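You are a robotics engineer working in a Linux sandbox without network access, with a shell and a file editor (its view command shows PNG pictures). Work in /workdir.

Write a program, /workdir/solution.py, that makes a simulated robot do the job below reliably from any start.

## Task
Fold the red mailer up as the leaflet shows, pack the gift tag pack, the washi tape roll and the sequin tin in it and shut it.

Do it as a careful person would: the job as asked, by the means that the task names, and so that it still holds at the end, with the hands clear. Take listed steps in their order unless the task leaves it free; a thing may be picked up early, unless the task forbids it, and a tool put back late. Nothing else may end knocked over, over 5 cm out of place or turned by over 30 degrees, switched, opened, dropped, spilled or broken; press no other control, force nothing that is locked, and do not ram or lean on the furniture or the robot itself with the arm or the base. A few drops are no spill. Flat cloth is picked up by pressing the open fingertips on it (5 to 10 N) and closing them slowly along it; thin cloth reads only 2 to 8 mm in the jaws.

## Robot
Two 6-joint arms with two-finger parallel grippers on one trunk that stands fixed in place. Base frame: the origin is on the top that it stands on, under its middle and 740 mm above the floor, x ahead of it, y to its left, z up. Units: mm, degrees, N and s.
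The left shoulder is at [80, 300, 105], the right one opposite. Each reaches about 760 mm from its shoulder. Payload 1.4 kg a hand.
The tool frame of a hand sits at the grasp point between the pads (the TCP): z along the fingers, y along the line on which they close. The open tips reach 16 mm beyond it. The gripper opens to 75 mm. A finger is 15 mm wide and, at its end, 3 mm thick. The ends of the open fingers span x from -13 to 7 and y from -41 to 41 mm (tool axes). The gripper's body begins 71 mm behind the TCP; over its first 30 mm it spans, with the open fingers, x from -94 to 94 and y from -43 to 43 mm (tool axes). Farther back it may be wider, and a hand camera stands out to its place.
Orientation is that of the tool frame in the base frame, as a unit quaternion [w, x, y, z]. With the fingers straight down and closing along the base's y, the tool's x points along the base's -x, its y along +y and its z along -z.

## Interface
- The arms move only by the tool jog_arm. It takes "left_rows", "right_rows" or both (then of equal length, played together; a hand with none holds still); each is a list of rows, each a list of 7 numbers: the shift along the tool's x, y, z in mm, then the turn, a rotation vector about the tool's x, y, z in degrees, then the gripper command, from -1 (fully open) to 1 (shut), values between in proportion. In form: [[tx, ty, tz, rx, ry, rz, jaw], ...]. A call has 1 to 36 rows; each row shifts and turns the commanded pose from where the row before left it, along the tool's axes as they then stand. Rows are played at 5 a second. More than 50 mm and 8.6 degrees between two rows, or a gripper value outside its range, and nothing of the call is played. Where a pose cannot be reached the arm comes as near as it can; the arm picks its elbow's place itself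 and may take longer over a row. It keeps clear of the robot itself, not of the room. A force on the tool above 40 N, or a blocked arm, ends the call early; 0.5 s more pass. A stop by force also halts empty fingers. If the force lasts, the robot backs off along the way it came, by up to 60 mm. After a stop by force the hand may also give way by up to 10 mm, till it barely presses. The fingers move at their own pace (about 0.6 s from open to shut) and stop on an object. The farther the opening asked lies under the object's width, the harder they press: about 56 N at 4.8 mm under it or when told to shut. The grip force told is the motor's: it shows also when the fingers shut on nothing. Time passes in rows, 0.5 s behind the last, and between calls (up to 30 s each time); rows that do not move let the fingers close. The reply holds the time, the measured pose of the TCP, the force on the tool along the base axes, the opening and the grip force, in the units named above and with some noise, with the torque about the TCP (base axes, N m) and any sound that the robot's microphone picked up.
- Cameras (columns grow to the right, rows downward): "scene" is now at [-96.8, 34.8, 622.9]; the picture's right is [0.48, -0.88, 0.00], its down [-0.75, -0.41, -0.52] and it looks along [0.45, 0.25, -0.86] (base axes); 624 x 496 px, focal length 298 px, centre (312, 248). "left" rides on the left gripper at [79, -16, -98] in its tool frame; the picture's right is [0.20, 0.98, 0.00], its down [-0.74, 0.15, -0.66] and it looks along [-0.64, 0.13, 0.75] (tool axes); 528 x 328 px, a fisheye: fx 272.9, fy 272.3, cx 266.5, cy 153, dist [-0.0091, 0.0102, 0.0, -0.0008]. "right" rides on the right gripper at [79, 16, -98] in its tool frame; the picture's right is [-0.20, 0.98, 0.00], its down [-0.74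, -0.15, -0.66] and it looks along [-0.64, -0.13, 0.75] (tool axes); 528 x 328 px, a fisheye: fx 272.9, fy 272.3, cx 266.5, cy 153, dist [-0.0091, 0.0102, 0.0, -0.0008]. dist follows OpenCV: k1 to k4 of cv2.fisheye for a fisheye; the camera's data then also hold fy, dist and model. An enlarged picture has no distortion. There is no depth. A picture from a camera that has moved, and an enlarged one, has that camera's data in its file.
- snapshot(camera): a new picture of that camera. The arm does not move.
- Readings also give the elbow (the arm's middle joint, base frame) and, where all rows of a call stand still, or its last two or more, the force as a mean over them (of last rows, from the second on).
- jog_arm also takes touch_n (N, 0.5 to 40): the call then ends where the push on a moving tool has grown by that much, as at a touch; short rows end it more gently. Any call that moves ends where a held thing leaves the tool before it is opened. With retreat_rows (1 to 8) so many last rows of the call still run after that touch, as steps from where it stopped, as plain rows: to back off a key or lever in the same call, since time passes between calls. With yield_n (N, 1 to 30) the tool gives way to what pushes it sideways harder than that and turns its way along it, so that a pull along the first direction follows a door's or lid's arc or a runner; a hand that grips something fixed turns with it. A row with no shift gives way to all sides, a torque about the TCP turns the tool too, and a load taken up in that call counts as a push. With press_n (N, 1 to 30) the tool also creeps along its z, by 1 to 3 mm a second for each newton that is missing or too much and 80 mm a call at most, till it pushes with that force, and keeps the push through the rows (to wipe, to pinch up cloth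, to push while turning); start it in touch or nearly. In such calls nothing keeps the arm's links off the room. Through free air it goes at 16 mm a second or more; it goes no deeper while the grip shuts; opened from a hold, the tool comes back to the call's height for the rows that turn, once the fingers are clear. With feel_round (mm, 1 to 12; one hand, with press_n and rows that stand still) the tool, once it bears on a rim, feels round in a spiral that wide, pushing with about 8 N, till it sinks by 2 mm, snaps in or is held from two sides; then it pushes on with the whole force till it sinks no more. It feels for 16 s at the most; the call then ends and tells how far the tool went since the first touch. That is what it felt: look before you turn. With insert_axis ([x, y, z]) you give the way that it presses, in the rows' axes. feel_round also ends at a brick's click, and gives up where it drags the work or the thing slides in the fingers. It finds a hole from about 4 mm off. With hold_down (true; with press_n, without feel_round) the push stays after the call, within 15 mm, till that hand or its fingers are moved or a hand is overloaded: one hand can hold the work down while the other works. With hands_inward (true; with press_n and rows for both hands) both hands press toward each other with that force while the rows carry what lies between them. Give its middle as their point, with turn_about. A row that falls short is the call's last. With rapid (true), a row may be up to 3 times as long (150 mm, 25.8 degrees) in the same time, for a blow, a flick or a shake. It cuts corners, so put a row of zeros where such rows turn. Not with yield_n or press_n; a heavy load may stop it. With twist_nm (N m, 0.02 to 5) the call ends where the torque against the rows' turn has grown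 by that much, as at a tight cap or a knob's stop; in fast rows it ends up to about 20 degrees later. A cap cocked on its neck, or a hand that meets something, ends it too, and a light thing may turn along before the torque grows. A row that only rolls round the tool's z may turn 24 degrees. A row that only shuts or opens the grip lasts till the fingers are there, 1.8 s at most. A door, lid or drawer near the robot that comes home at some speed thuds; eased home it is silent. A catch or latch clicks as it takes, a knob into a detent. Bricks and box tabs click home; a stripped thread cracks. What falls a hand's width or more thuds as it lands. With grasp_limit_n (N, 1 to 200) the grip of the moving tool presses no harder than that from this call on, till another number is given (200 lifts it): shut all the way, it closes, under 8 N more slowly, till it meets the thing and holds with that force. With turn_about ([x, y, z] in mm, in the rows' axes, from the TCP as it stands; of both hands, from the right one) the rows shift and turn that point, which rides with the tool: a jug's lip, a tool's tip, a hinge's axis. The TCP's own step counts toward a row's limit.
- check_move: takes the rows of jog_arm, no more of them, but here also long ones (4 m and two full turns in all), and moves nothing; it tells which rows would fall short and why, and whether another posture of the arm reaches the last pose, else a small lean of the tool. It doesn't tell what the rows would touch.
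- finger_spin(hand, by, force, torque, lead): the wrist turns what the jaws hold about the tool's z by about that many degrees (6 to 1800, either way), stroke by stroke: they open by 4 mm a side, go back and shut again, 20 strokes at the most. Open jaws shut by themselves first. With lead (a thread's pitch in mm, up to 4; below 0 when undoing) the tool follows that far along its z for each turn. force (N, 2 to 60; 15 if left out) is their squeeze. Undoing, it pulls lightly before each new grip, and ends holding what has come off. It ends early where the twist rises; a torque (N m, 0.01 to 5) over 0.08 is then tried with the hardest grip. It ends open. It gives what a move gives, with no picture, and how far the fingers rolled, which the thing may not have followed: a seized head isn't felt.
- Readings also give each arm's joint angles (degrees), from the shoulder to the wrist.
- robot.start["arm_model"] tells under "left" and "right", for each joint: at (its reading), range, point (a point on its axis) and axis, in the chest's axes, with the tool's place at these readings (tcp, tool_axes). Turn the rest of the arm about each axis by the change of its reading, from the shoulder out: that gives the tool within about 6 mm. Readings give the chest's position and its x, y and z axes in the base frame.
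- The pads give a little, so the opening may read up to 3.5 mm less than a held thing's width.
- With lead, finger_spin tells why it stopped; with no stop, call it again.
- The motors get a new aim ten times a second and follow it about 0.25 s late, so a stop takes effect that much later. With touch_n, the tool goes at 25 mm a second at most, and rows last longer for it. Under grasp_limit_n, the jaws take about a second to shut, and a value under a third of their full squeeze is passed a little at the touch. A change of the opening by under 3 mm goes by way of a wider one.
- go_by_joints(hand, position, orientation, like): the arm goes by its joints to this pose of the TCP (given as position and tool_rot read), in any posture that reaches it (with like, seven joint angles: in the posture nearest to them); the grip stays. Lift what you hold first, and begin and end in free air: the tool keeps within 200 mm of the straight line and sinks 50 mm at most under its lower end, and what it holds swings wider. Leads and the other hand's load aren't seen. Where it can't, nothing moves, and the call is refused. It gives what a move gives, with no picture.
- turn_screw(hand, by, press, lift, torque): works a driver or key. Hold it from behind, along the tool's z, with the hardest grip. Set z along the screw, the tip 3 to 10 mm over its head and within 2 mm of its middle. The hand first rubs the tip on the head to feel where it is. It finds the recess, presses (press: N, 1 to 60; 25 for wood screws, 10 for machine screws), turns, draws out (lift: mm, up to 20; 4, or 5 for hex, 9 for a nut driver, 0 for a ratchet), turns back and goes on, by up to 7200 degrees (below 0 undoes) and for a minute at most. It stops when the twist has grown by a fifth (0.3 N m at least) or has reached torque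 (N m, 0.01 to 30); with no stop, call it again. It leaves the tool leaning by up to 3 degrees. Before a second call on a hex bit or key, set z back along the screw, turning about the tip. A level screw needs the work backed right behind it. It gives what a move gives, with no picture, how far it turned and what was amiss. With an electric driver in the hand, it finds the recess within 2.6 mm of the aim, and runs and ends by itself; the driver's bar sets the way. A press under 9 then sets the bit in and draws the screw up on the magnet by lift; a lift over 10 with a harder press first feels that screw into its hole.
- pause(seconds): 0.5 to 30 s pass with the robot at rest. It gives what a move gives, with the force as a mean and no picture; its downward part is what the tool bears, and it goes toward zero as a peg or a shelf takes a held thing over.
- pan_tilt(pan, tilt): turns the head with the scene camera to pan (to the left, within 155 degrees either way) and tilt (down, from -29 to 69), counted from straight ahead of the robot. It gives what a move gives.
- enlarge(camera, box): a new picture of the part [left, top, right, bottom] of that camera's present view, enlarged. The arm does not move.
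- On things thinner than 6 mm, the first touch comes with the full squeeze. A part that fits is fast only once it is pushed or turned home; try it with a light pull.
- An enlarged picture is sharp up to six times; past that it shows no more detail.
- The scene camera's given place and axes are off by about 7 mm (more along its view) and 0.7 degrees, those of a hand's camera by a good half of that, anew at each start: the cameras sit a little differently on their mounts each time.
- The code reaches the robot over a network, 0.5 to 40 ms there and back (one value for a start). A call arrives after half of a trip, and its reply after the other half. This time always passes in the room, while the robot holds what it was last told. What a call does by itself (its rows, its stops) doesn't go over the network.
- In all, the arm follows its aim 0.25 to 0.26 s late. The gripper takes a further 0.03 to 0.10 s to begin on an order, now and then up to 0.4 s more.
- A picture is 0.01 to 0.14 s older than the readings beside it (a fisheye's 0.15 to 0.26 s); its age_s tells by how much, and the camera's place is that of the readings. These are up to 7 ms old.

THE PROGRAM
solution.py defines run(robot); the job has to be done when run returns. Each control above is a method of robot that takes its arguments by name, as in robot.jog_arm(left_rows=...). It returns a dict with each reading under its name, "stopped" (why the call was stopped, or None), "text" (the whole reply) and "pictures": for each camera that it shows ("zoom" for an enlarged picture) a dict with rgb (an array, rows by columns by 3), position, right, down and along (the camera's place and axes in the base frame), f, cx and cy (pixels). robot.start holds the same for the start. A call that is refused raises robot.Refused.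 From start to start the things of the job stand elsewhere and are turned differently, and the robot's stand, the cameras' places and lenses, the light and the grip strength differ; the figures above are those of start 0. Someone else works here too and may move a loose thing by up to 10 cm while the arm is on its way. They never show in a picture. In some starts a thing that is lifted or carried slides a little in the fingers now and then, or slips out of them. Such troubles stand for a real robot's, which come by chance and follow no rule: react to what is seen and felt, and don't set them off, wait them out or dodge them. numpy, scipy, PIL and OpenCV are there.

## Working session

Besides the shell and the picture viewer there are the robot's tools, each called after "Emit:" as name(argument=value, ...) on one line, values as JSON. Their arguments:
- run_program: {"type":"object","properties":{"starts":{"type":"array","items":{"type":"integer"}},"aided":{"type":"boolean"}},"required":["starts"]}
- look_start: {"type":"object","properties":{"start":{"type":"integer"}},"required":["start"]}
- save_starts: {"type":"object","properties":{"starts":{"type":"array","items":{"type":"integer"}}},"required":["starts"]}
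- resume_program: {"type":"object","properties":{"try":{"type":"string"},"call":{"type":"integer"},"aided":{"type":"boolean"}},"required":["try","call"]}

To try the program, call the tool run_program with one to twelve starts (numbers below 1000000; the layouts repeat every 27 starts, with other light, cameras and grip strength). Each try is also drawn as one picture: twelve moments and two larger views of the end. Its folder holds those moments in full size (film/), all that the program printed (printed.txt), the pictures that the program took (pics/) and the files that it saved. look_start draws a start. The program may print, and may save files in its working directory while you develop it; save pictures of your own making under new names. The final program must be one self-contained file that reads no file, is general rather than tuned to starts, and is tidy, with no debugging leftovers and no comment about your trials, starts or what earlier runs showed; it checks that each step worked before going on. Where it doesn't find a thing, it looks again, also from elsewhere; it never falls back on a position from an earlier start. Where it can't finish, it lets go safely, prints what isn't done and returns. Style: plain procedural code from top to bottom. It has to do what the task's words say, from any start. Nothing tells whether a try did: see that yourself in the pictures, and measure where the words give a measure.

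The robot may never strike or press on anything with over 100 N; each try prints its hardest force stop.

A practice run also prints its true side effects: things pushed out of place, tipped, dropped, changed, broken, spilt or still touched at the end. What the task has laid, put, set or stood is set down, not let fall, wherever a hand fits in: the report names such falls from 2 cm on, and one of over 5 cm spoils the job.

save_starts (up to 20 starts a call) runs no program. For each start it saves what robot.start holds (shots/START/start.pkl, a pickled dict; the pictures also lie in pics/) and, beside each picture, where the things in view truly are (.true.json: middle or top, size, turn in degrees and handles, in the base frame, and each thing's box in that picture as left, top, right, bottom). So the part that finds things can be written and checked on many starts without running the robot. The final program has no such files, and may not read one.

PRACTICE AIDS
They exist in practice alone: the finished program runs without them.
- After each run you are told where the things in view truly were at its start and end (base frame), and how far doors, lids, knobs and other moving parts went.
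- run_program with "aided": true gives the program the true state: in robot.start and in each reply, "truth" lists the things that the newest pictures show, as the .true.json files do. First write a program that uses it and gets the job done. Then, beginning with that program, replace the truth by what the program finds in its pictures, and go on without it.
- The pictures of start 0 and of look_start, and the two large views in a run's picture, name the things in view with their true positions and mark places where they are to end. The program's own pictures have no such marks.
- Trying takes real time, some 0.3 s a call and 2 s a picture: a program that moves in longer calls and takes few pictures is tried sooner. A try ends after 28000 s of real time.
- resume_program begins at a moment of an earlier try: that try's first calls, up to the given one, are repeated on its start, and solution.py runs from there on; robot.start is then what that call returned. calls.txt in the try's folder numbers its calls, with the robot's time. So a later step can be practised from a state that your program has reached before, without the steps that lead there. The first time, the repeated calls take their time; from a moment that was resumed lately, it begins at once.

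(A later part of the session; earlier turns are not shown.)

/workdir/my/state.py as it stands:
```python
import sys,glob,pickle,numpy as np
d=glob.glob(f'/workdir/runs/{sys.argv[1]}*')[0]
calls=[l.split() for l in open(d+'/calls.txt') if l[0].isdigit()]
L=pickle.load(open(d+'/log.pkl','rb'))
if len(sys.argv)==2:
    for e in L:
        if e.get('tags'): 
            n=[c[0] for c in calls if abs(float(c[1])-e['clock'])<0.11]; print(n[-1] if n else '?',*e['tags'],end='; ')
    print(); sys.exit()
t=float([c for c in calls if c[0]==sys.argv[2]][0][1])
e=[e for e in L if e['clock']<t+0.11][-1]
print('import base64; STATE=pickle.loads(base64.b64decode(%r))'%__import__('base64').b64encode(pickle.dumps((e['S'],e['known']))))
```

View /workdir/my/o.png

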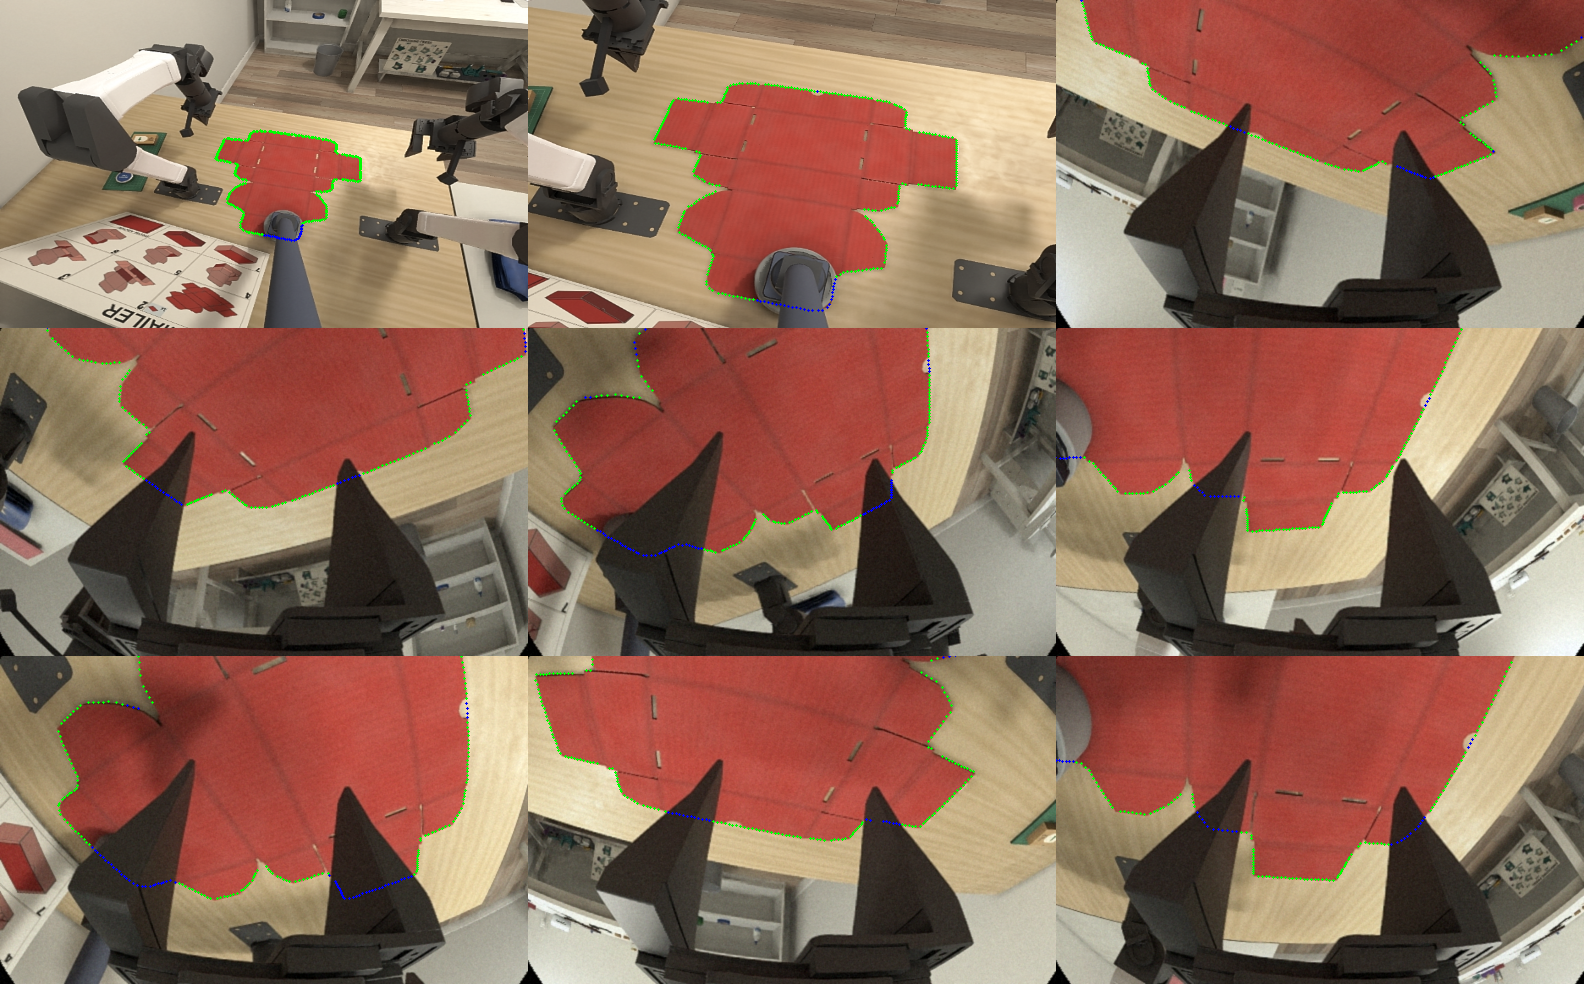

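```bash
cd /workdir; ls; ls my; wc -l my/*.py; cat r.sh b.sh
```

```text
b.sh
my
pics
r.sh
runs
shots
solution.py
start0
blank.png
c1.py
cal.py
cm.py
dbg.py
dry.py
e10.py
e11.py
e12.py
e13.py
e14.py
e15.py
e16.py
e17.py
e18.py
e19.py
e20.py
e21.py
e7.py
e8.py
e9.py
g.png
geo.py
kin.py
leaf.png
lib.py
m0.png
m1.png
m2.png
mo.py
mont.py
o.png
old
ops.py
packsearch.py
rect.py
state.py
stiff.py
t.py
top.py
v1.py
   26 my/c1.py
   69 my/cal.py
   34 my/cm.py
   57 my/dbg.py
   66 my/dry.py
   12 my/e10.py
    8 my/e11.py
   15 my/e12.py
   10 my/e13.py
    5 my/e14.py
    6 my/e15.py
    6 my/e16.py
    4 my/e17.py
    4 my/e18.py
   15 my/e19.py
   28 my/e20.py
   26 my/e21.py
   16 my/e7.py
   21 my/e8.py
   15 my/e9.py
   95 my/geo.py
   24 my/kin.py
  291 my/lib.py
   16 my/mo.py
   20 my/mont.py
  505 my/ops.py
   22 my/packsearch.py
   23 my/rect.py
   12 my/state.py
   13 my/stiff.py
   41 my/t.py
   15 my/top.py
   20 my/v1.py
 1540 total
#!/bin/bash
# r.sh exp [run call]: build an experiment, optionally from a saved state, and dry-run it
cd /workdir; if [ -n "$2" ]; then python3 my/state.py $2 $3 > /tmp/state.py; else echo > /tmp/state.py; fi
./b.sh my/lib.py my/dbg.py /tmp/state.py my/ops.py my/$1.py; [ -n "$2" ] && python3 my/dry.py
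#!/bin/bash
cd /workdir; cat "$@" > solution.py; python3 -c "import solution"
```

```bash
cd /workdir; cat my/lib.py
```

```text
import numpy as np, pickle, cv2
from scipy.spatial.transform import Rotation as Rot
np.set_printoptions(precision=1, suppress=True, linewidth=200)
UP = np.array([0., 0., 1.])
BASE = {'left': np.array([60., 300., 0.]), 'right': np.array([60., -300., 0.])}
LIMITS = np.array([[-148, 148], [-88, 118], [2, 175], [-88, 88], [-88, 88], [-118, 118]], float)
S = {}


def unit(v):
    v = np.asarray(v, float)
    return v / np.linalg.norm(v)


def turn(axis, deg):
    return Rot.from_rotvec(unit(axis) * np.radians(deg)).as_matrix()


def frame(z, x):
    z = unit(z)
    x = unit(np.asarray(x, float) - z * np.dot(x, z))
    return np.column_stack([x, np.cross(z, x), z])


def ik(hand, P, R):
    W = P - 166.3 * R[:, 2] - 44 * R[:, 0] - BASE[hand]
    az = np.arctan2(W[1], W[0])
    r = np.array([np.cos(az), np.sin(az), 0])
    n = np.cross(UP, r)
    side = np.arcsin(np.clip(R[:, 2] @ n, -1, 1))
    pitch = np.arctan2(R[:, 2] @ r, R[2, 2]) % (2 * np.pi)
    u, v = W @ r - 20 - 74 * np.sin(pitch), W[2] - 105 - 74 * np.cos(pitch)
    c = (u * u + v * v - 264 ** 2 - 252.2 ** 2) / (2 * 264 * 252.2)
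    e = np.arccos(np.clip(c, -1, 1))
    sh = np.arctan2(u, v) - np.arctan2(252.2 * np.sin(e), 264 + 252.2 * np.cos(e))
    el = e + np.radians(13.76)
    x0 = r * np.cos(pitch) - UP * np.sin(pitch)
    roll = np.arctan2(np.cross(x0, R[:, 0]) @ R[:, 2], x0 @ R[:, 0])
    q = np.degrees([az, sh, el, pitch - sh - el, side, roll])
    slack = min((q - LIMITS[:, 0]).min(), (LIMITS[:, 1] - q).min(), np.degrees(e) - 12 if c < 1 else -12 - 100 * (c - 1))
    return q, slack


def fk(hand, q):
    az, sh, el, wr, side, roll = np.radians(q)
    r = np.array([np.cos(az), np.sin(az), 0])
    n = np.cross(UP, r)
    along = lambda a: r * np.sin(a) + UP * np.cos(a)
    pitch = sh + el + wr
    W = BASE[hand] + 20 * r + 105 * UP + 264 * along(sh) + 252.2 * along(sh + el - np.radians(13.76)) + 74 * along(pitch)
    z = along(pitch) * np.cos(side) + n * np.sin(side)
    R = frame(z, turn(z, np.degrees(roll)) @ along(pitch + np.pi / 2))
    return W + 166.3 * z + 44 * R[:, 0], R


def note(r):
    S['last'] = r
    return r


def measured(hand):
    r = S['last']
    w, x, y, z = r[hand + '_tool_rot']
    return np.array(r[hand + '_position'], float), Rot.from_quat([x, y, z, w]).as_matrix()


def force(hand):
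    return np.array(S['last'][hand + '_ft_force'])


def sync(hand):
    S['cmd'][hand] = measured(hand)


def begin(robot):
    S.update(robot=robot, last=robot.start, cmd={}, jaw={})
    for h in BASE:
        sync(h)
        S['jaw'][h] = 1 - 2 * min(robot.start[h + '_width'], 75) / 75
        if S['jaw'][h] > 0.9: S['jaw'][h] = 1
        if S['jaw'][h] < -0.97: S['jaw'][h] = -1


def dense(start, poses, step, ang=7.0):
    out = []
    P0, R0 = start
    for P, R in poses:
        rv = Rot.from_matrix(R0.T @ R).as_rotvec()
        n = int(max(1, np.ceil(np.linalg.norm(P - P0) / step - 1e-6), np.ceil(np.degrees(np.linalg.norm(rv)) / ang - 1e-6)))
        out += [(P0 + (P - P0) * k / n, R0 @ Rot.from_rotvec(rv * k / n).as_matrix()) for k in range(1, n + 1)]
        P0, R0 = P, R
    return out


def play(paths, jaws=None, **opts):
    n = max(len(p) for p in paths.values())
    S['jaw'].update(jaws or {})
    for h, path in paths.items():
        sl = [ik(h, *p)[1] for p in path]
        if min(sl) < 0: print('UNREACH', h, int(np.argmin(sl)), len(sl), ik(h, *path[int(np.argmin(sl))]))
    for a in range(0, n, 36):
        rows = {}
        for h, path in paths.items():
            P0, R0 = S['cmd'][h]
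            rows[h + '_rows'] = []
            for k in range(a, min(n, a + 36)):
                P, R = path[min(k, len(path) - 1)]
                rows[h + '_rows'].append([*map(float, R0.T @ (P - P0)), *map(float, Rot.from_matrix(R0.T @ R).as_rotvec(degrees=True)), float(S['jaw'][h])])
                P0, R0 = P, R
            S['cmd'][h] = P0, R0
        r = note(S['robot'].jog_arm(**rows, **opts))
        short = [k for k in r if 'reach' in k or 'clear' in k]
        if r['stopped'] or short:
            print('STOP', r['stopped'], [(k, r[k]) for k in short])
            for h in paths:
                sync(h)
            return r
    return r


def move(hand, poses, step=30, jaw=None, **opts):
    return play({hand: dense(S['cmd'][hand], poses, step)}, None if jaw is None else {hand: jaw}, **opts)


def shift(hand, d, step=30, **opts):
    P, R = S['cmd'][hand]
    return move(hand, [(P + np.asarray(d, float), R)], step, **opts)


def grip(hand, jaw, rows=3, **opts):
    return play({hand: [S['cmd'][hand]] * rows}, {hand: jaw}, **opts)


def joint_path(hand, P, R):
    q0, q1 = ik(hand, *S['cmd'][hand])[0], ik(hand, P, R)[0]
    n = int(max(2, np.abs(q1 - q0).max() / 5))
    lowest = min(P[2], S['cmd'][hand][0][2])
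    between = [fk(hand, q0 + (q1 - q0) * k / n) for k in range(1, n)]
    return dense(S['cmd'][hand], [(np.r_[p[:2], max(p[2], lowest)], Q) for p, Q in between] + [(P, R)], 45, 8.2)


def swing(hand, P, R, jaw=None):
    return play({hand: joint_path(hand, np.asarray(P, float), R)}, None if jaw is None else {hand: jaw})


def settle(hand, tol=1.0, tries=3):
    goal = S['cmd'][hand]
    for _ in range(tries):
        sync(hand)
        if np.linalg.norm(S['cmd'][hand][0] - goal[0]) < tol:
            break
        move(hand, [goal, goal])
    S['cmd'][hand] = goal


def project(c, P):
    d = np.asarray(P, float) - c['position']
    z = d @ c['along']
    return np.stack([c['cx'] + c['f'] * (d @ c['right']) / z, c['cy'] + c['f'] * (d @ c['down']) / z], -1)


def snap(cam='scene'):
    r = S['robot'].snapshot(camera=cam)
    S['truth'] = r.get('truth')
    S[cam] = r['pictures'][cam]
    return S[cam]


def zoom(P, half=60):
    if 'scene' not in S: snap()
    u, v = project(S['scene'], P)
    H, W = S['scene']['rgb'].shape[:2]
    hv = half * H / W
    u, v = np.clip(u, half, W - half), np.clip(v, hv, H - hv)
    r = S['robot'].enlarge(camera='scene', box=[int(u - half), int(v - hv), int(u + half), int(v + hv)])
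    S['truth'] = r.get('truth')
    return r['pictures']['zoom']


def head(pan, tilt):
    note(S['robot'].pan_tilt(pan=float(pan), tilt=float(tilt)))
    return snap()


def jacobian(hand, q):
    P0, R0 = fk(hand, q)
    J = np.zeros((6, 6))
    for i in range(6):
        P, R = fk(hand, q + 0.01 * np.eye(6)[i])
        J[:, i] = np.r_[P - P0, Rot.from_matrix(R @ R0.T).as_rotvec()] / np.radians(0.01)
    return J


STIFF = np.array([80., 80, 60, 10, 12, 10]) * 1000
TIP = np.array([-1., 0, 15.])


def pose_at(hand, p, R, F=None, tip=TIP):
    P = np.asarray(p, float) - R @ tip
    if F is None:
        return P, R
    q = ik(hand, P, R)[0]
    tau = jacobian(hand, q).T @ np.r_[F, np.cross(R @ tip, F)]
    return fk(hand, q + np.degrees(tau / STIFF))


def leaning(hand, p, tilt, roll=0):
    r = unit((np.asarray(p) - BASE[hand]) * [1, 1, 0])
    z = -UP * np.cos(np.radians(tilt)) + r * np.sin(np.radians(tilt))
    return frame(z, turn(z, roll) @ -r)


def both(left, right, step=30, jaws=None, **opts):
    paths = {'left': [], 'right': []}
    at = dict(S['cmd'])
    for a, b in zip(left, right):
        n = max(len(dense(at['left'], [a], step)), len(dense(at['right'], [b], step)))
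        for h, (P, R) in (('left', a), ('right', b)):
            P0, R0 = at[h]
            rv = Rot.from_matrix(R0.T @ R).as_rotvec()
            paths[h] += [(P0 + (P - P0) * k / n, R0 @ Rot.from_rotvec(rv * k / n).as_matrix()) for k in range(1, n + 1)]
            at[h] = P, R
    return play(paths, jaws, **opts)


def panel_table():
    span = lambda x, y0, y1: [(-x, y0), (x, y0), (x, y1), (-x, y1)]
    table = {'floor': (None, 0, (0, 0), span(98.3, -61.5, 61.5)),
             'front': ('floor', 61.5, (0, -1), span(95, -125.5, -61.5)),
             'back': ('floor', 61.5, (0, 1), span(95, 61.5, 126.5)),
             'lid': ('back', 126.5, (0, 1), span(87, 126.5, 245.7)),
             'tuck': ('lid', 245.7, (0, 1), [(-81, 245.7), (81, 245.7), (81, 286), (76, 298), (64, 304), (-64, 304), (-76, 298), (-81, 286)])}
    for s in (1, -1):
        side = lambda points, t=1: [(s * x, t * y) for x, y in points]
        ear = [(95, 64), (150.5, 64), (150.5, 108), (125, 122), (95, 124)]
        table.update({('front ear', s): ('front', 95, (s, 0), side(ear, -1)),
                      ('back ear', s): ('back', 95, (s, 0), side(ear)),
                      ('wing', s): ('lid', 87, (s, 0), side([(87, 127), (105, 133), (125, 152), (141, 177), (141, 219), (87, 239)])),
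                      ('outer', s): ('floor', 98.3, (s, 0), side([(98.3, -61.5), (163.3, -61.5), (163.3, 61.5), (98.3, 61.5)])),
                      ('top', s): (('outer', s), 163.3, (s, 0), side([(163.3, -58), (170.1, -58), (170.1, 58), (163.3, 58)])),
                      ('inner', s): (('top', s), 170.1, (s, 0), side([(170.1, -58), (231, -55.5), (231, 55.5), (170.1, 58)]))})
    return {k: (parent, at, np.array([*d, 0.]), np.array([(x, y, 1.5) for x, y in outline])) for k, (parent, at, d, outline) in table.items()}


PANELS = panel_table()


def fold(box):
    placed = {}
    for name, (parent, at, d, _) in PANELS.items():
        if parent is None:
            placed[name] = turn(UP, box['yaw']), np.array([box['x'], box['y'], 0.])
            continue
        R, t = placed[parent]
        hinge = d * at + 1.5 * UP
        Q = turn(np.cross(d, UP), box.get(name, 0))
        placed[name] = R @ Q, t + R @ (hinge - Q @ hinge)
    return placed


def on(box, name, x, y, z=1.5):
    R, t = fold(box)[name]
    return t + R @ np.array([x, y, z], float)


def tool(hand, p, z, y):
    z = unit(z)
    return max((frame(z, np.cross(s * np.asarray(y, float), z)) for s in (1, -1)), key=lambda R: ik(hand, *pose_at(hand, p, R))[1])


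def lean(d, deg):
    return -UP * np.cos(np.radians(deg)) + unit(d) * np.sin(np.radians(deg))


def tip_of(hand, tip=TIP):
    P, R = measured(hand)
    return P + R @ tip


def press(hand, p, R, newtons, aside=0):
    move(hand, [pose_at(hand, p + 12 * UP, R)], step=20)
    settle(hand, tries=1)
    move(hand, [pose_at(hand, p, R), pose_at(hand, p, R, -4 * UP)], step=8)
    p = tip_of(hand)
    move(hand, [pose_at(hand, p, R, -newtons * UP), pose_at(hand, p, R, aside - newtons * UP)], step=12)
    S['held', hand] = p, R


def unpress(hand, rise=40):
    p, R = tip_of(hand), S.pop(('held', hand))[1]
    move(hand, [pose_at(hand, p, R), pose_at(hand, p + rise * UP, R)], step=15)
```

```bash
cd /workdir; cat my/ops.py
```

```text
SIDE = {'left': 1, 'right': -1}
OTHER = {'left': 'right', 'right': 'left'}


def jaw_for(gap):
    return 1 - gap / 37.5


def blend(R0, R1, t):
    return R0 @ Rot.from_rotvec(t * Rot.from_matrix(R0.T @ R1).as_rotvec()).as_matrix()


def home(hand):
    p = np.array([290., SIDE[hand] * 300, 120])
    return pose_at(hand, p, leaning(hand, p, 15))


def axes(box):
    B = turn(UP, box['yaw'])
    return B[:, 0], B[:, 1]


def back_off(hand, by=70):
    P, R = S['cmd'][hand]
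    move(hand, [(P - by * R[:, 2], R)])


def reach(hand, p, R, jaw, by=70, tip=TIP):
    swing(hand, *pose_at(hand, p - by * R[:, 2], R, tip=tip), jaw=jaw)


def pad_of(R, facing, gap):
    return TIP - np.sign(R[:, 1] @ facing) * np.array([0, gap / 2, 0])


def hold(hand, p, R, newtons, by=60, aside=0):
    reach(hand, p + 12 * UP, R, 1, by)
    press(hand, p, R, newtons, aside)
    st(hand, 'hold')


def slide(box, goal):
    p = on(box, 'floor', 0, 0, 3)
    hand = 'left' if p[1] > -60 else 'right'
    d = np.r_[goal - p[:2], 0]
    p = p + 35 * unit(d)
    R = leaning(hand, p + d / 2, 15)
    reach(hand, p + 12 * UP, R, 1)
    move(hand, [pose_at(hand, p + 12 * UP, R)])
    settle(hand, tries=1)
    move(hand, [pose_at(hand, p, R), pose_at(hand, p, R, -1.5 * UP)], step=8)
    p = tip_of(hand)
    st(hand, 'touch')
    move(hand, [pose_at(hand, p + d * k, R, -1.5 * UP + 3 * unit(d)) for k in (0, 0.6, 1.15)], step=12)
    st(hand, 'slid')
    S['held', hand] = p, R
    unpress(hand, 70)


def land(hand, p, R, tip=TIP):
    p = p * [1, 1, 0]
    move(hand, [pose_at(hand, p + 14 * UP, R, None, tip)])
    settle(hand, tries=1)
    move(hand, [pose_at(hand, p - 6 * UP, R, None, tip)], step=5)
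    return p + tip_of(hand, tip)[2] * UP


def arc(p, inward, radius, deg):
    a = np.radians(deg)
    along, across = inward * np.cos(a) - UP * np.sin(a), inward * np.sin(a) + UP * np.cos(a)
    return p + radius * (inward - along), along, across


def lift_edge(hand, edge, inward, radius, deg, follow):
    R = tool(hand, edge, lean(inward, 12), inward)
    pad = pad_of(R, inward, 70)
    at = lambda p, F=None: pose_at(hand, p, R, F, pad)
    reach(hand, edge - 10 * inward + 14 * UP, R, jaw_for(70), 50, pad)
    p = land(hand, edge - 10 * inward, R, pad)
    move(hand, [at(p), at(p + 32 * inward - UP)], step=5)
    p = tip_of(hand, pad)
    move(hand, [at(p, 4 * inward - 3 * UP), at(p, 9 * inward - 2 * UP)], step=7)
    st(hand, 'push', pad)
    path = []
    for t in np.linspace(0, 1, 8)[1:]:
        q, along, across = arc(p, inward, radius, t * deg)
        outward = unit(np.cross(inward, UP) * (np.cross(inward, UP) @ (q - BASE[hand])))
        Q = turn(np.cross(outward, UP), t * radius / 10) @ turn(np.cross(UP, inward), t * follow) @ R
        path.append(pose_at(hand, q + 8 * UP, Q, 9 * along + 1.5 * across, pad))
    move(hand, path, step=5 + radius / 40)
    st(hand, 'lifted', pad); expect(0, 'lifted')
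    q = tip_of(hand, pad)
    move(hand, [pose_at(hand, q + d * inward, Q, None, pad) for d in (-5, p @ inward - q @ inward - 20)], step=20)
    st(hand, 'set', pad)


def raise_front(box, worker):
    holder, m = OTHER[worker], SIDE[worker]
    ex, ey = axes(box)
    inward = -m * ex
    h = on(box, 'floor', -25 * m, 15, 3)
    hold(holder, h, leaning(holder, h, 35), 16)
    lift_edge(worker, on(box, ('front ear', m), 150.5 * m, -92), inward, 55, 45, 22)
    expect(0, 'ear', **{'fe_p' if m > 0 else 'fe_m': 20})
    R0, R1 = frame(lean(inward, 62), ey), frame(lean(inward, 42), -inward)
    pad = pad_of(R0, UP, 50)
    swerve = Rot.from_matrix(R0.T @ R1).as_rotvec()
    at = lambda p, t, F=None: pose_at(worker, p, R0 @ Rot.from_rotvec(t * swerve).as_matrix(), F, pad)
    spot = lambda x, r, a: on({**box, 'front': a}, 'front', x * m, -61.5 - r, 0)
    swing(worker, *at(spot(170, 48, 0) + 35 * UP, 0), jaw=jaw_for(50))
    move(worker, [at(spot(170, 48, 0) + 14 * UP, 0)])
    settle(worker, tries=1)
    move(worker, [at(spot(165, 48, 0) + 3 * UP, 0, -2 * UP)], step=6)
    st(worker, 'down', pad); expect(0, 'down')
    level = tip_of(worker, pad)[2] + 2
    move(worker, [at(spot(x, 48, 0) + level * UP, 0, n * inward) for x, n in [(160, 0), (110, 1), (75, 3)]], step=6)
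    st(worker, 'under', pad); expect(0, 'under', front=4, **{'fe_p' if m > 0 else 'fe_m': 28})
    for a, x, r, t in [(20, 75, 46, 0.1), (45, 75, 44, 0.4), (70, 75, 42, 0.75), (90, 75, 42, 1)]:
        move(worker, [at(spot(x, r, a), t, 4 * arc(h, ey, 1, a)[2] + inward)], step=8)
        st(worker, 'rise', pad); expect(0, 'rise', front=a)
    move(worker, [at(spot(75, 45, 60), 0.9), at(spot(100, 85, 45), 0.9), at(spot(140, 90, 45) + 50 * UP, 1)], step=15)
    st(worker, 'free', pad); expect(0, 'free', front=40)
    unpress(holder, 70)
    play({h: joint_path(h, *home(h)) for h in BASE})


def carry(hand, box, goal):
    ex, ey = axes(box)
    C0, C1 = np.array([box['x'], box['y'], 0]), np.array([goal[0], goal[1], 0])
    spin = (goal[2] - box['yaw'] + 180) % 360 - 180

    def route(P, R):
        turns = [(t, turn(UP, t * spin)) for t in np.linspace(0, 1, 11)]
        return [(C0 + t * (C1 - C0) + Q @ (P - C0), Q @ R) for t, Q in turns]

    p = on(box, 'floor', 0, -84, 24)
    R = max((frame(-UP, s * ex) for s in (1, -1)), key=lambda R: min(ik(hand, *pose)[1] for pose in route(*pose_at(hand, p, R))))
    reach(hand, p, R, -1, 60)
    move(hand, [pose_at(hand, p, R)], step=15)
    settle(hand, tries=1)
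    st(hand, 'astride'); expect(0, 'astride')
    move(hand, [pose_at(hand, p + 22 * ey, R)] * 2, jaw=0)
    grip(hand, 1, 2)
    st(hand, 'gripped'); expect(0, 'gripped', front=88)
    P, R = measured(hand)
    move(hand, route(P + 6 * UP, R), step=20)
    settle(hand, tries=1)
    shift(hand, -6 * UP)
    st(hand, 'carried'); expect(0, 'carried', x=goal[0], y=goal[1], yaw=goal[2])
    P, R = S['cmd'][hand]
    move(hand, [(P - 18 * turn(UP, spin) @ ey, R)] * 3, jaw=-1)
    back_off(hand, 60)
    st(hand, 'left'); expect(0, 'left', front=44)


def hold_wall(box, hand, goal):
    ex, ey = axes(box)
    m = -SIDE[hand]
    y = -61.5 - 32 * np.cos(np.radians(box['front']))
    p = on(box, 'floor', 35 * m, y, 22)
    R = tool(hand, p, lean(-m * ex, 32), ey)
    reach(hand, p, R, -1, 70)
    move(hand, [pose_at(hand, p, R)], step=15)
    settle(hand, tries=1)
    st(hand, 'astride'); expect(0, 'astride')
    R = turn(ex, 7) @ R
    move(hand, [pose_at(hand, p + (-64 - y) * 0.6 * ey + 4 * UP, R)] * 2, jaw=0)
    grip(hand, 1, 2)
    z = tip_of(hand)[2]
    p, R = on(goal, 'floor', 35 * m, -64.5, z), turn(UP, goal['yaw'] - box['yaw']) @ R
    move(hand, [pose_at(hand, p + 6 * UP, R)], step=15)
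    settle(hand, tries=1)
    move(hand, [pose_at(hand, p, R), pose_at(hand, p, R, -14 * UP)], step=10)
    S['held', hand] = p, R
    st(hand, 'held'); expect(0, 'held', front=83, **goal)


def fold_ear(box, hand, wall):
    ex, ey = axes(box)
    m, d = -SIDE[hand], PANELS[wall][2][1]
    ear = (wall + ' ear', m)
    spot = lambda a, r, off=0: on({**box, ear: a}, ear, m * (95 + r), d * 88, -off)
    R = frame(lean(-m * ex, 56), -ey) if d > 0 else tool(hand, spot(0, 40), lean(-m * ex, 54), ey)
    swung = lambda a: turn(UP, -m * (d > 0) * np.clip((a - 30) / 2.2, 0, 42)) @ R
    start = box.get(ear, 0)
    reach(hand, spot(start, 46, 16), R, 1, 60)
    move(hand, [pose_at(hand, spot(start, 46, 16), R)])
    settle(hand, tries=1)
    st(hand, 'by'); expect(0, 'by')
    for group in [(20, 45), (70, 95), (120, 148)]:
        move(hand, [pose_at(hand, spot(a, 42), swung(a), 3 * unit(spot(a, 42, -1) - spot(a, 42))) for a in group], step=8)
        st(hand, 'ear'); expect(0, 'ear', **{wall[0] + 'e_' + 'pm'[m < 0]: group[-1]})
    note(S['robot'].pause(seconds=5)); st(hand, '5s')
    move(hand, [pose_at(hand, spot(a, r), swung(a)) for a, r in [(130, 46), (95, 50), (60, 60)]], step=15)
    back_off(hand, 50)
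    st(hand, 'free'); expect(0, 'free', **{wall[0] + 'e_' + 'pm'[m < 0]: 88})


def square_back(box, hand):
    ex, ey = axes(box)
    m = -SIDE[hand]
    R = frame(lean(-m * ex, 60), -ey)
    at = lambda x, y, z, F=None: pose_at(hand, on(box, 'floor', m * x, y, z), R, F)
    swing(hand, *at(135, 105, 55), jaw=1)
    move(hand, [at(80, 105, 36)], step=15)
    st(hand, 'behind'); expect(0, 'behind')
    move(hand, [at(80, 68, 40, -2 * ey), at(80, 66, 40, -5 * ey)], step=8)
    note(S['robot'].pause(seconds=5)); st(hand, 'square'); expect(0, 'square', back=90)
    move(hand, [at(80, 66, 40), at(85, 88, 40), at(150, 88, 50)], step=8)
    st(hand, 'free'); expect(0, 'free', back=85)


def roll_side(box, worker):
    holder, m = OTHER[worker], -SIDE[worker]
    ex, ey = axes(box)
    held, square = S['held', holder]
    leant = lambda a, b=0: turn(ex, b) @ frame(lean(-m * ex, a), -ey)
    pivot, Q = on(box, 'floor', -98 * m, 0, 0), turn(ey, -9 * m)
    reach(worker, on(box, 'floor', 250 * m, 0, 14), leant(56), 1, 30)
    move(holder, [pose_at(holder, held, square), pose_at(holder, pivot + Q @ (held - pivot) + 3 * UP, Q @ square)], step=8)
    move(worker, [pose_at(worker, on(box, 'floor', 250 * m, 0, 14), leant(56))])
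    settle(worker, tries=1); snap()
    st(worker, 'tilted')
    move(worker, [pose_at(worker, on(box, 'floor', 208 * m, 0, 14), leant(56))], step=10)
    st(worker, 'under'); expect(0, 'under', outer_p=15)
    held, square = held + 3 * ey, turn(ex, -8) @ square
    move(holder, [pose_at(holder, held, square), pose_at(holder, held, square, -14 * UP)], step=8)
    S['held', holder] = held, square
    st(worker, 'flat'); expect(0, 'flat', front=90)

    def at(o, t, i, tilt, front, n, tip=TIP, r=208):
        shape = {**box, ('outer', m): o, ('top', m): t, ('inner', m): i}
        return pose_at(worker, on(shape, ('inner', m), r * m, -5, 0), leant(tilt, front), n * fold(shape)['inner', m][0][:, 2], tip)

    for shapes in [[(20, 3, 5, 56, 0, 1), (40, 5, 10, 52, 0, 1)], [(62, 8, 12, 45, 5, 2), (82, 12, 18, 35, 12, 2)], [(85, 25, 30, 20, 20, 3), (85, 40, 45, 5, 25, 4)]]:
        move(worker, [at(*s) for s in shapes], step=8)
        o, t, i = shapes[-1][:3]
        st(worker, 'roll'); expect(0, 'roll', outer_p=o, top_p=t, inner_p=i)
    pad = lambda gap: pad_of(leant(0, 25), m * ex, gap)
    for gap in (20, 40, 58):
        move(worker, [at(85, 40, 45, 0, 25, 4, pad(gap))] * 2, jaw=jaw_for(gap))
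    st(worker, 'open', pad(58)); expect(0, 'open')
    for z, gap in [(55, 58), (40, 50), (30, 40)]:
        move(worker, [pose_at(worker, on(box, 'floor', 104 * m, -5, z), leant(0, 25), -3 * UP, pad(-gap))], step=5, jaw=jaw_for(gap))
        st(worker, 'comb', pad(gap)); expect(0, 'comb')
    R = leant(0, 25)
    move(worker, [pose_at(worker, on(box, 'floor', 92 * m, -5, 36), R)], step=6)
    for attempt in range(3):
        grip(worker, 1, 3, grasp_limit_n=200); st(worker, 'squeeze')
        grip(worker, 1, 4, grasp_limit_n=6)
        heard = move(worker, [pose_at(worker, on(box, 'floor', 95 * m, -5, 8), R)], step=3).get('heard')
        st(worker, 'drag'); print(heard)
        if DRY or heard: break
    expect(0, 'pinch', outer_p=90, top_p=90, inner_p=90)
    grip(worker, jaw_for(36), grasp_limit_n=200); back_off(worker, 90)
    st(worker, 'done')


def let_go(hand):
    p, R = S.pop(('held', hand))
    move(hand, [pose_at(hand, tip_of(hand), R)], step=15)
    grip(hand, jaw_for(40))
    p = p * [1, 1, 0] + 105 * UP
    move(hand, [pose_at(hand, p + [0, 40 * SIDE[hand], 0], R), pose_at(hand, p + [-20, 170 * SIDE[hand], 0], R)])
    swing(hand, *home(hand))


def make_side(worker):
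    holder = OTHER[worker]
    hold_wall(tb(), holder, dict(x=275, y=0, yaw=270)); snap()
    fold_ear(tb(), worker, 'front'); snap()
    fold_ear(tb(), worker, 'back'); snap()
    square_back(tb(), worker); snap()
    roll_side(tb(), worker); swing(worker, *home(worker))
    let_go(holder); snap(); st(worker, 'side')


def raise_back(box, worker):
    holder, m = OTHER[worker], SIDE[worker]
    ex, ey = axes(box)
    h = on(box, 'floor', -10 * m, -15, 3)
    hold(holder, h, tool(holder, h, lean(ey, 43), ey), 18, 80, 4 * ey)
    expect(0, 'hold')
    for attempt in range(4):
        lift_edge(worker, on(tb(), 'tuck', 20 * m, 304), -ey, 220, 32, 32); snap()
        if DRY or on(tb(), 'tuck', 0, 304)[2] > 9: break
    crease = on(box, 'floor', 15 * m, 61.5, 0)
    spot = lambda r, a: crease + r * (ey * np.cos(np.radians(a)) + UP * np.sin(np.radians(a)))
    R = tool(worker, spot(260, 5), lean(-ey, 55), UP)
    leant = lambda tilt: frame(lean(-ey, tilt), R[:, 0])
    at = lambda p, tilt, F=None, tip=TIP: pose_at(worker, p, leant(tilt), F, tip)
    pad = pad_of(R, UP, 40)
    swing(worker, *at(spot(258, 0) + 40 * UP, 58, None, pad), jaw=jaw_for(40))
    level = land(worker, spot(258, 0), leant(58), pad)[2] + 8
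    move(worker, [at(spot(258, 0) + (level + 4) * UP, 60, None, pad)] * 2)
    move(worker, [at(spot(220, 0) + level * UP, 62, None, pad)], step=8)
    st(worker, 'under', pad); expect(0, 'under', lid=8)
    tuck = lambda b, l, t: at(on({**box, 'back': b, 'lid': l, 'tuck': t}, 'tuck', 15 * m, 280), 90 - b - l - t)
    move(worker, [tuck(5, 15, 6)], step=12)
    grip(worker, 1, 3)
    st(worker, 'pinched'); expect(0, 'pinched', back=5, lid=15, tuck=6)
    for b, l, t in [(25, 12, 0), (50, 10, -5), (75, 8, -22)]:
        move(worker, [tuck(b - 14, l, t), tuck(b - 7, l, t), tuck(b, l, t)], step=20)
        st(worker, 'arc'); expect(0, 'arc', back=b, lid=l, tuck=t)
    snap()
    move(worker, [tuck(b, 10, t) for b, t in ((60, -12), (48, -5), (35, 0))], step=20)
    grip(worker, jaw_for(30), 2); back_off(worker, 45)
    st(worker, 'off'); expect(0, 'off', back=38, lid=8, tuck=0)
    move(worker, [at(spot(270, 25), 55), at(spot(220, 8), 60), at(spot(130, 8), 60), at(spot(50, 18), 60)], step=25, jaw=1)
    st(worker, 'low'); expect(0, 'low', back=38, lid=8)
    for a, t, n in [(40, 64, 4), (65, 64, 5), (90, 60, 5), (115, 55, 6), (135, 48, 7), (147, 42, 9)]:
        move(worker, [at(spot(48, a), t, n * arc(crease, -ey, 1, a)[2])], step=8)
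        st(worker, 'over'); expect(0, 'over', back=a, lid=5)
    snap()
    note(S['robot'].pause(seconds=10)); st(worker, '10s')
    move(worker, [at(spot(r, a), t) for r, a, t in [(52, 115, 52), (55, 85, 58), (75, 55, 60), (140, 30, 55)]], step=15)
    st(worker, 'free'); expect(0, 'free', back=80)


def inside(box, x, y, z):
    return on(box, 'floor', x, y, z)


def pick(hand, centre, yaw, tilt):
    p = np.r_[centre[:2], 9.]
    out = unit((p - BASE[hand]) * [1, 1, 0])
    ways = [turn(UP, a) @ out for a in range(-90, 91, 15)] if yaw is None else [turn(UP, yaw + a)[:, 0] for a in (0, 180)]

    def merit(R):
        P = pose_at(hand, p, R)[0]
        camera = P + R @ [79, 0, -98] - BASE[hand]
        return min(ik(hand, P, R)[1], ik(hand, P + 60 * UP, R)[1], (np.hypot(*camera[:2]) - 85) / 2, 15) + 2 * R[:, 2] @ out

    R = max((frame(lean(d, t), -d) for d in ways for t in (tilt, tilt - 10)), key=merit)
    swing(hand, *pose_at(hand, p + 60 * UP, R), jaw=-1)
    move(hand, [pose_at(hand, p + 22 * UP, R)])
    settle(hand, tries=1)
    move(hand, [pose_at(hand, p - 4 * UP, R)], step=7)
    print('down', tip_of(hand), force(hand))
    move(hand, [pose_at(hand, np.r_[p[:2], tip_of(hand)[2] + 3], R)])
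    r = grip(hand, 1, 5, grasp_limit_n=20)
    print('gripped', tip_of(hand), r[hand + '_width'], r[hand + '_finger_force'])
    move(hand, [pose_at(hand, p + 32 * UP, R)], step=15)
    return S['last'][hand + '_width']


def placing(box, hand, x, y, z, tilt):
    ey = axes(box)[1]
    return pose_at(hand, inside(box, -SIDE[hand] * x, y, z), frame(lean(ey, tilt), -ey))


def place(box, hand, x, y, tilt, width):
    at = lambda x, y, z, more=0: placing(box, hand, x, y, z, tilt + more)
    over = min(y, 0) - 25
    swing(hand, *at(190, over, 42))
    expect(0, 'beside')
    move(hand, [at(175, over, 95), at(x, over, 95)])
    expect(0, 'above')
    move(hand, [at(x, y - 5, 75, 4)])
    settle(hand, tries=1)
    expect(0, 'above')
    move(hand, [at(x, y, 28)], step=15)
    settle(hand, tries=1); st(hand, 'low')
    move(hand, [at(x, y, 3)], step=6)
    st(hand, 'down')
    grip(hand, jaw_for(width + 10), grasp_limit_n=200)
    expect(0, 'open')
    move(hand, [at(x, y, 30), at(x, y - 3, 52)], step=10)


def nudge(box, hand, y, tilt):
    at = lambda x, z: placing(box, hand, x, y, z, tilt)
    move(hand, [at(-20, 50)], step=10, jaw=1)
    settle(hand, tries=1)
    move(hand, [at(-20, 15)], step=8)
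    st(hand, 'before'); expect(0, 'before')
    move(hand, [at(19, 15)], step=6)
    settle(hand, tries=1)
    st(hand, 'nudged'); expect(0, 'nudged')
    move(hand, [at(8, 16), at(8, 52)], step=10)


def withdraw(box, hand):
    P, R = S['cmd'][hand]
    ex, ey = axes(box)
    P = P + 25 * UP - 8 * ey
    out = P + 25 * UP - (20 + max(0, (P - inside(box, 0, 0, 0)) @ ey)) * ey
    move(hand, [(P, R), (out, R), (out - SIDE[hand] * 190 * ex, R)])


def hold_box(box, hand, goal):
    ex, ey = axes(box)
    m = -SIDE[hand]
    p = inside(box, 45 * m, -63, 42)
    R = tool(hand, p, lean(-m * ex, 32), ey)
    swing(hand, *pose_at(hand, inside(box, 220 * m, -85, 105), R), jaw=jaw_for(50))
    move(hand, [pose_at(hand, inside(box, 80 * m, -68, 100), R)])
    move(hand, [pose_at(hand, p, R)], step=15)
    settle(hand, tries=1)
    grip(hand, 1)
    p, R = inside(goal, 45 * m, -63, 42), turn(UP, goal['yaw'] - box['yaw']) @ R
    move(hand, [pose_at(hand, p + 2 * UP, R)], step=15)
    settle(hand, tries=1)
    move(hand, [pose_at(hand, p, R, -8 * UP)] * 2, step=10)
    S['held', hand] = p, R
    st(hand, 'held'); expect(0, 'held', **goal)


def fold_wing(box, hand, gap=20):
    ex, ey = axes(box)
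    m = -SIDE[hand]
    wing = 'wing', m
    R = frame(lean(-m * ex, 76), -UP)
    spot = lambda a, r, off=0: on({**box, wing: a, 'lid': 6 * np.cos(np.radians(a)) * (off < 5)}, wing, m * (87 + r), 174, -off)
    pad = pad_of(R, ey, 56)
    start = box.get(wing, 0)
    steep = frame(lean(0.15 * ey - m * ex, 64), -UP)
    swing(hand, *pose_at(hand, spot(start, 36, 20) + 55 * m * ex, steep, None, pad), jaw=jaw_for(56))
    move(hand, [pose_at(hand, spot(start, 36, 20), blend(steep, R, 0.7), None, pad)])
    settle(hand, tries=1)
    st(hand, 'by', pad); expect(0, 'by')
    for group in [(5, 25), (45, 65), (80, 95)]:
        move(hand, [pose_at(hand, spot(a, 38, 2), R, 2.5 * unit(spot(a, 40, -1) - spot(a, 40)), pad) for a in group], step=7)
        st(hand, 'wing', pad); expect(0, 'wing', **{'wing_' + 'pm'[m < 0]: group[-1]})
    move(hand, [pose_at(hand, inside(box, m * x, 14, 118), R, -4 * m * ex, pad) for x in (70, 42)], step=7)
    st(hand, 'over', pad); expect(0, 'over', **{'wing_' + 'pm'[m < 0]: 130})
    move(hand, [pose_at(hand, inside(box, m * 42, 54, 118), R)], step=6, jaw=jaw_for(30))
    r = grip(hand, jaw_for(gap))
    st(hand, 'squeezed'); print(r[hand + '_width'], r[hand + '_finger_force']); expect(0, 'squeezed', **{'wing_' + 'pm'[m < 0]: 162})
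    note(S['robot'].pause(seconds=3)); st(hand, '3s')
    move(hand, [pose_at(hand, inside(box, m * 45, 38, 118), R)], step=6, jaw=jaw_for(66))
    st(hand, 'opened')
    move(hand, [pose_at(hand, inside(box, m * 150, 38, 125), R)], step=12)
    st(hand, 'free'); expect(0, 'free', **{'wing_' + 'pm'[m < 0]: 92})


def fold_tuck(box, hand):
    m = -SIDE[hand]
    ex, ey = axes(box)
    p = on(box, 'tuck', 55 * m, 278)
    R = frame(lean(-m * ex, 66), -UP)

    def at(lid, tuck, F=None):
        shape = {**box, 'lid': lid, 'tuck': tuck}
        return pose_at(hand, on(shape, 'tuck', 55 * m, 278), turn(ex, box['back'] + lid + tuck - 90) @ R, F)

    reach(hand, p, R, jaw_for(60), 60)
    move(hand, [pose_at(hand, p, R)], step=15)
    settle(hand, tries=1)
    grip(hand, 1)
    st(hand, 'pinched'); expect(0, 'pinched')
    for group in [[(-4, 15), (-8, 30), (-12, 50)], [(-16, 70), (-20, 90), (-22, 104)]]:
        move(hand, [at(*a) for a in group], step=10)
        st(hand, 'tuck'); expect(0, 'tuck', lid=group[-1][0], tuck=group[-1][1])
    note(S['robot'].pause(seconds=5)); st(hand, '5s')
    move(hand, [at(-12, 80), at(0, 52)], step=12)
    grip(hand, jaw_for(40)); back_off(hand, 60)
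    st(hand, 'free'); expect(0, 'free', lid=0, tuck=50)


def pointing(way, azimuth, tilt, roll):
    d = turn(UP, azimuth) @ way
    return frame(lean(d, tilt), turn(lean(d, tilt), roll) @ -d)


def shut(box, pusher):
    presser, s = OTHER[pusher], SIDE[pusher]
    ex, ey = axes(box)
    shape = lambda lid, tuck=0: {**box, 'lid': lid, 'tuck': tuck}
    A, B, C = pointing(ey, 120 * s, 45, 30 * s), pointing(ey, -30 * s, 60, 60 * s), pointing(ey, -60 * s, 32, 20 * s)
    on_lid = lambda lid, n, off=0, r=55: pose_at(presser, on(shape(lid), 'lid', 0, 126.5 + r, -off), A, n * fold(shape(lid))['lid'][0][:, 2])
    on_tuck = lambda lid, tuck, r, n, t=1, off=0: pose_at(pusher, on(shape(lid, tuck), 'tuck', 0, 245.7 + r, -off), blend(C, B, t), n * fold(shape(lid, tuck))['tuck'][0][:, 2])
    L, T = box['lid'], box['tuck']
    P, R = on_tuck(L, T, 38, 0, 0, 3)
    swing(pusher, P + 30 * UP, R, jaw=1)
    move(pusher, [(P + 14 * UP, R)])
    settle(pusher, tries=1)
    st(pusher, 'over'); expect(0, 'over')
    for group in [[(L, T, 0), (L + 6, T + 10, 0), (15, 66, 0.1)], [(26, 66, 0.3), (37, 65, 0.5), (48, 65, 0.7)]]:
        move(pusher, [on_tuck(lid, tuck, 38, 2, t) for lid, tuck, t in group], step=6)
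        st(pusher, 'lower'); expect(0, 'lower', lid=group[-1][0], tuck=group[-1][1])
    snap(); box = tb()
    reach(presser, on(shape(48), 'lid', 60 * s, 182, -24), A, 1, 10)
    move(presser, [on_lid(48, 0, 16)])
    settle(presser, tries=1)
    move(presser, [on_lid(48, 0, 3), on_lid(48, 3, 2)], step=8)
    st(presser, 'on lid'); expect(0, 'on lid')
    for group in [(72, 80), (88, 96), (104, 112)]:
        move(pusher, [on_tuck(48, t, 40, (t - 50) / 12) for t in group], step=6)
        st(pusher, 'fold'); expect(0, 'fold', tuck=group[-1])
    snap()
    for lid, tuck, r in [(58, 112, 40), (66, 110, 32), (73, 106, 22)]:
        both(*[[p] for p in (on_lid(lid, 6), on_tuck(lid, tuck, r, 4))[::SIDE[presser]]], step=4)
        st(pusher, 'enter'); expect(0, 'enter', lid=lid, tuck=tuck)
    move(pusher, [on_tuck(73, 106, 18, 0, 1, 14)], step=8); shift(pusher, 20 * UP - 15 * ey - 70 * s * ex)
    st(presser, 'in'); snap()
    move(presser, [on_lid(82, 8), on_lid(92, 12)], step=5)
    st(presser, 'shut'); expect(0, 'shut', lid=90, tuck=90)
    note(S['robot'].pause(seconds=10)); st(presser, '10s')
    move(presser, [on_lid(90, 0), on_lid(90, 0, 50)], step=10)
    st(presser, 'off')
    play({h: joint_path(h, *home(h)) for h in BASE})
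    note(S['robot'].pause(seconds=10)); snap(); st(presser, 'end')
```

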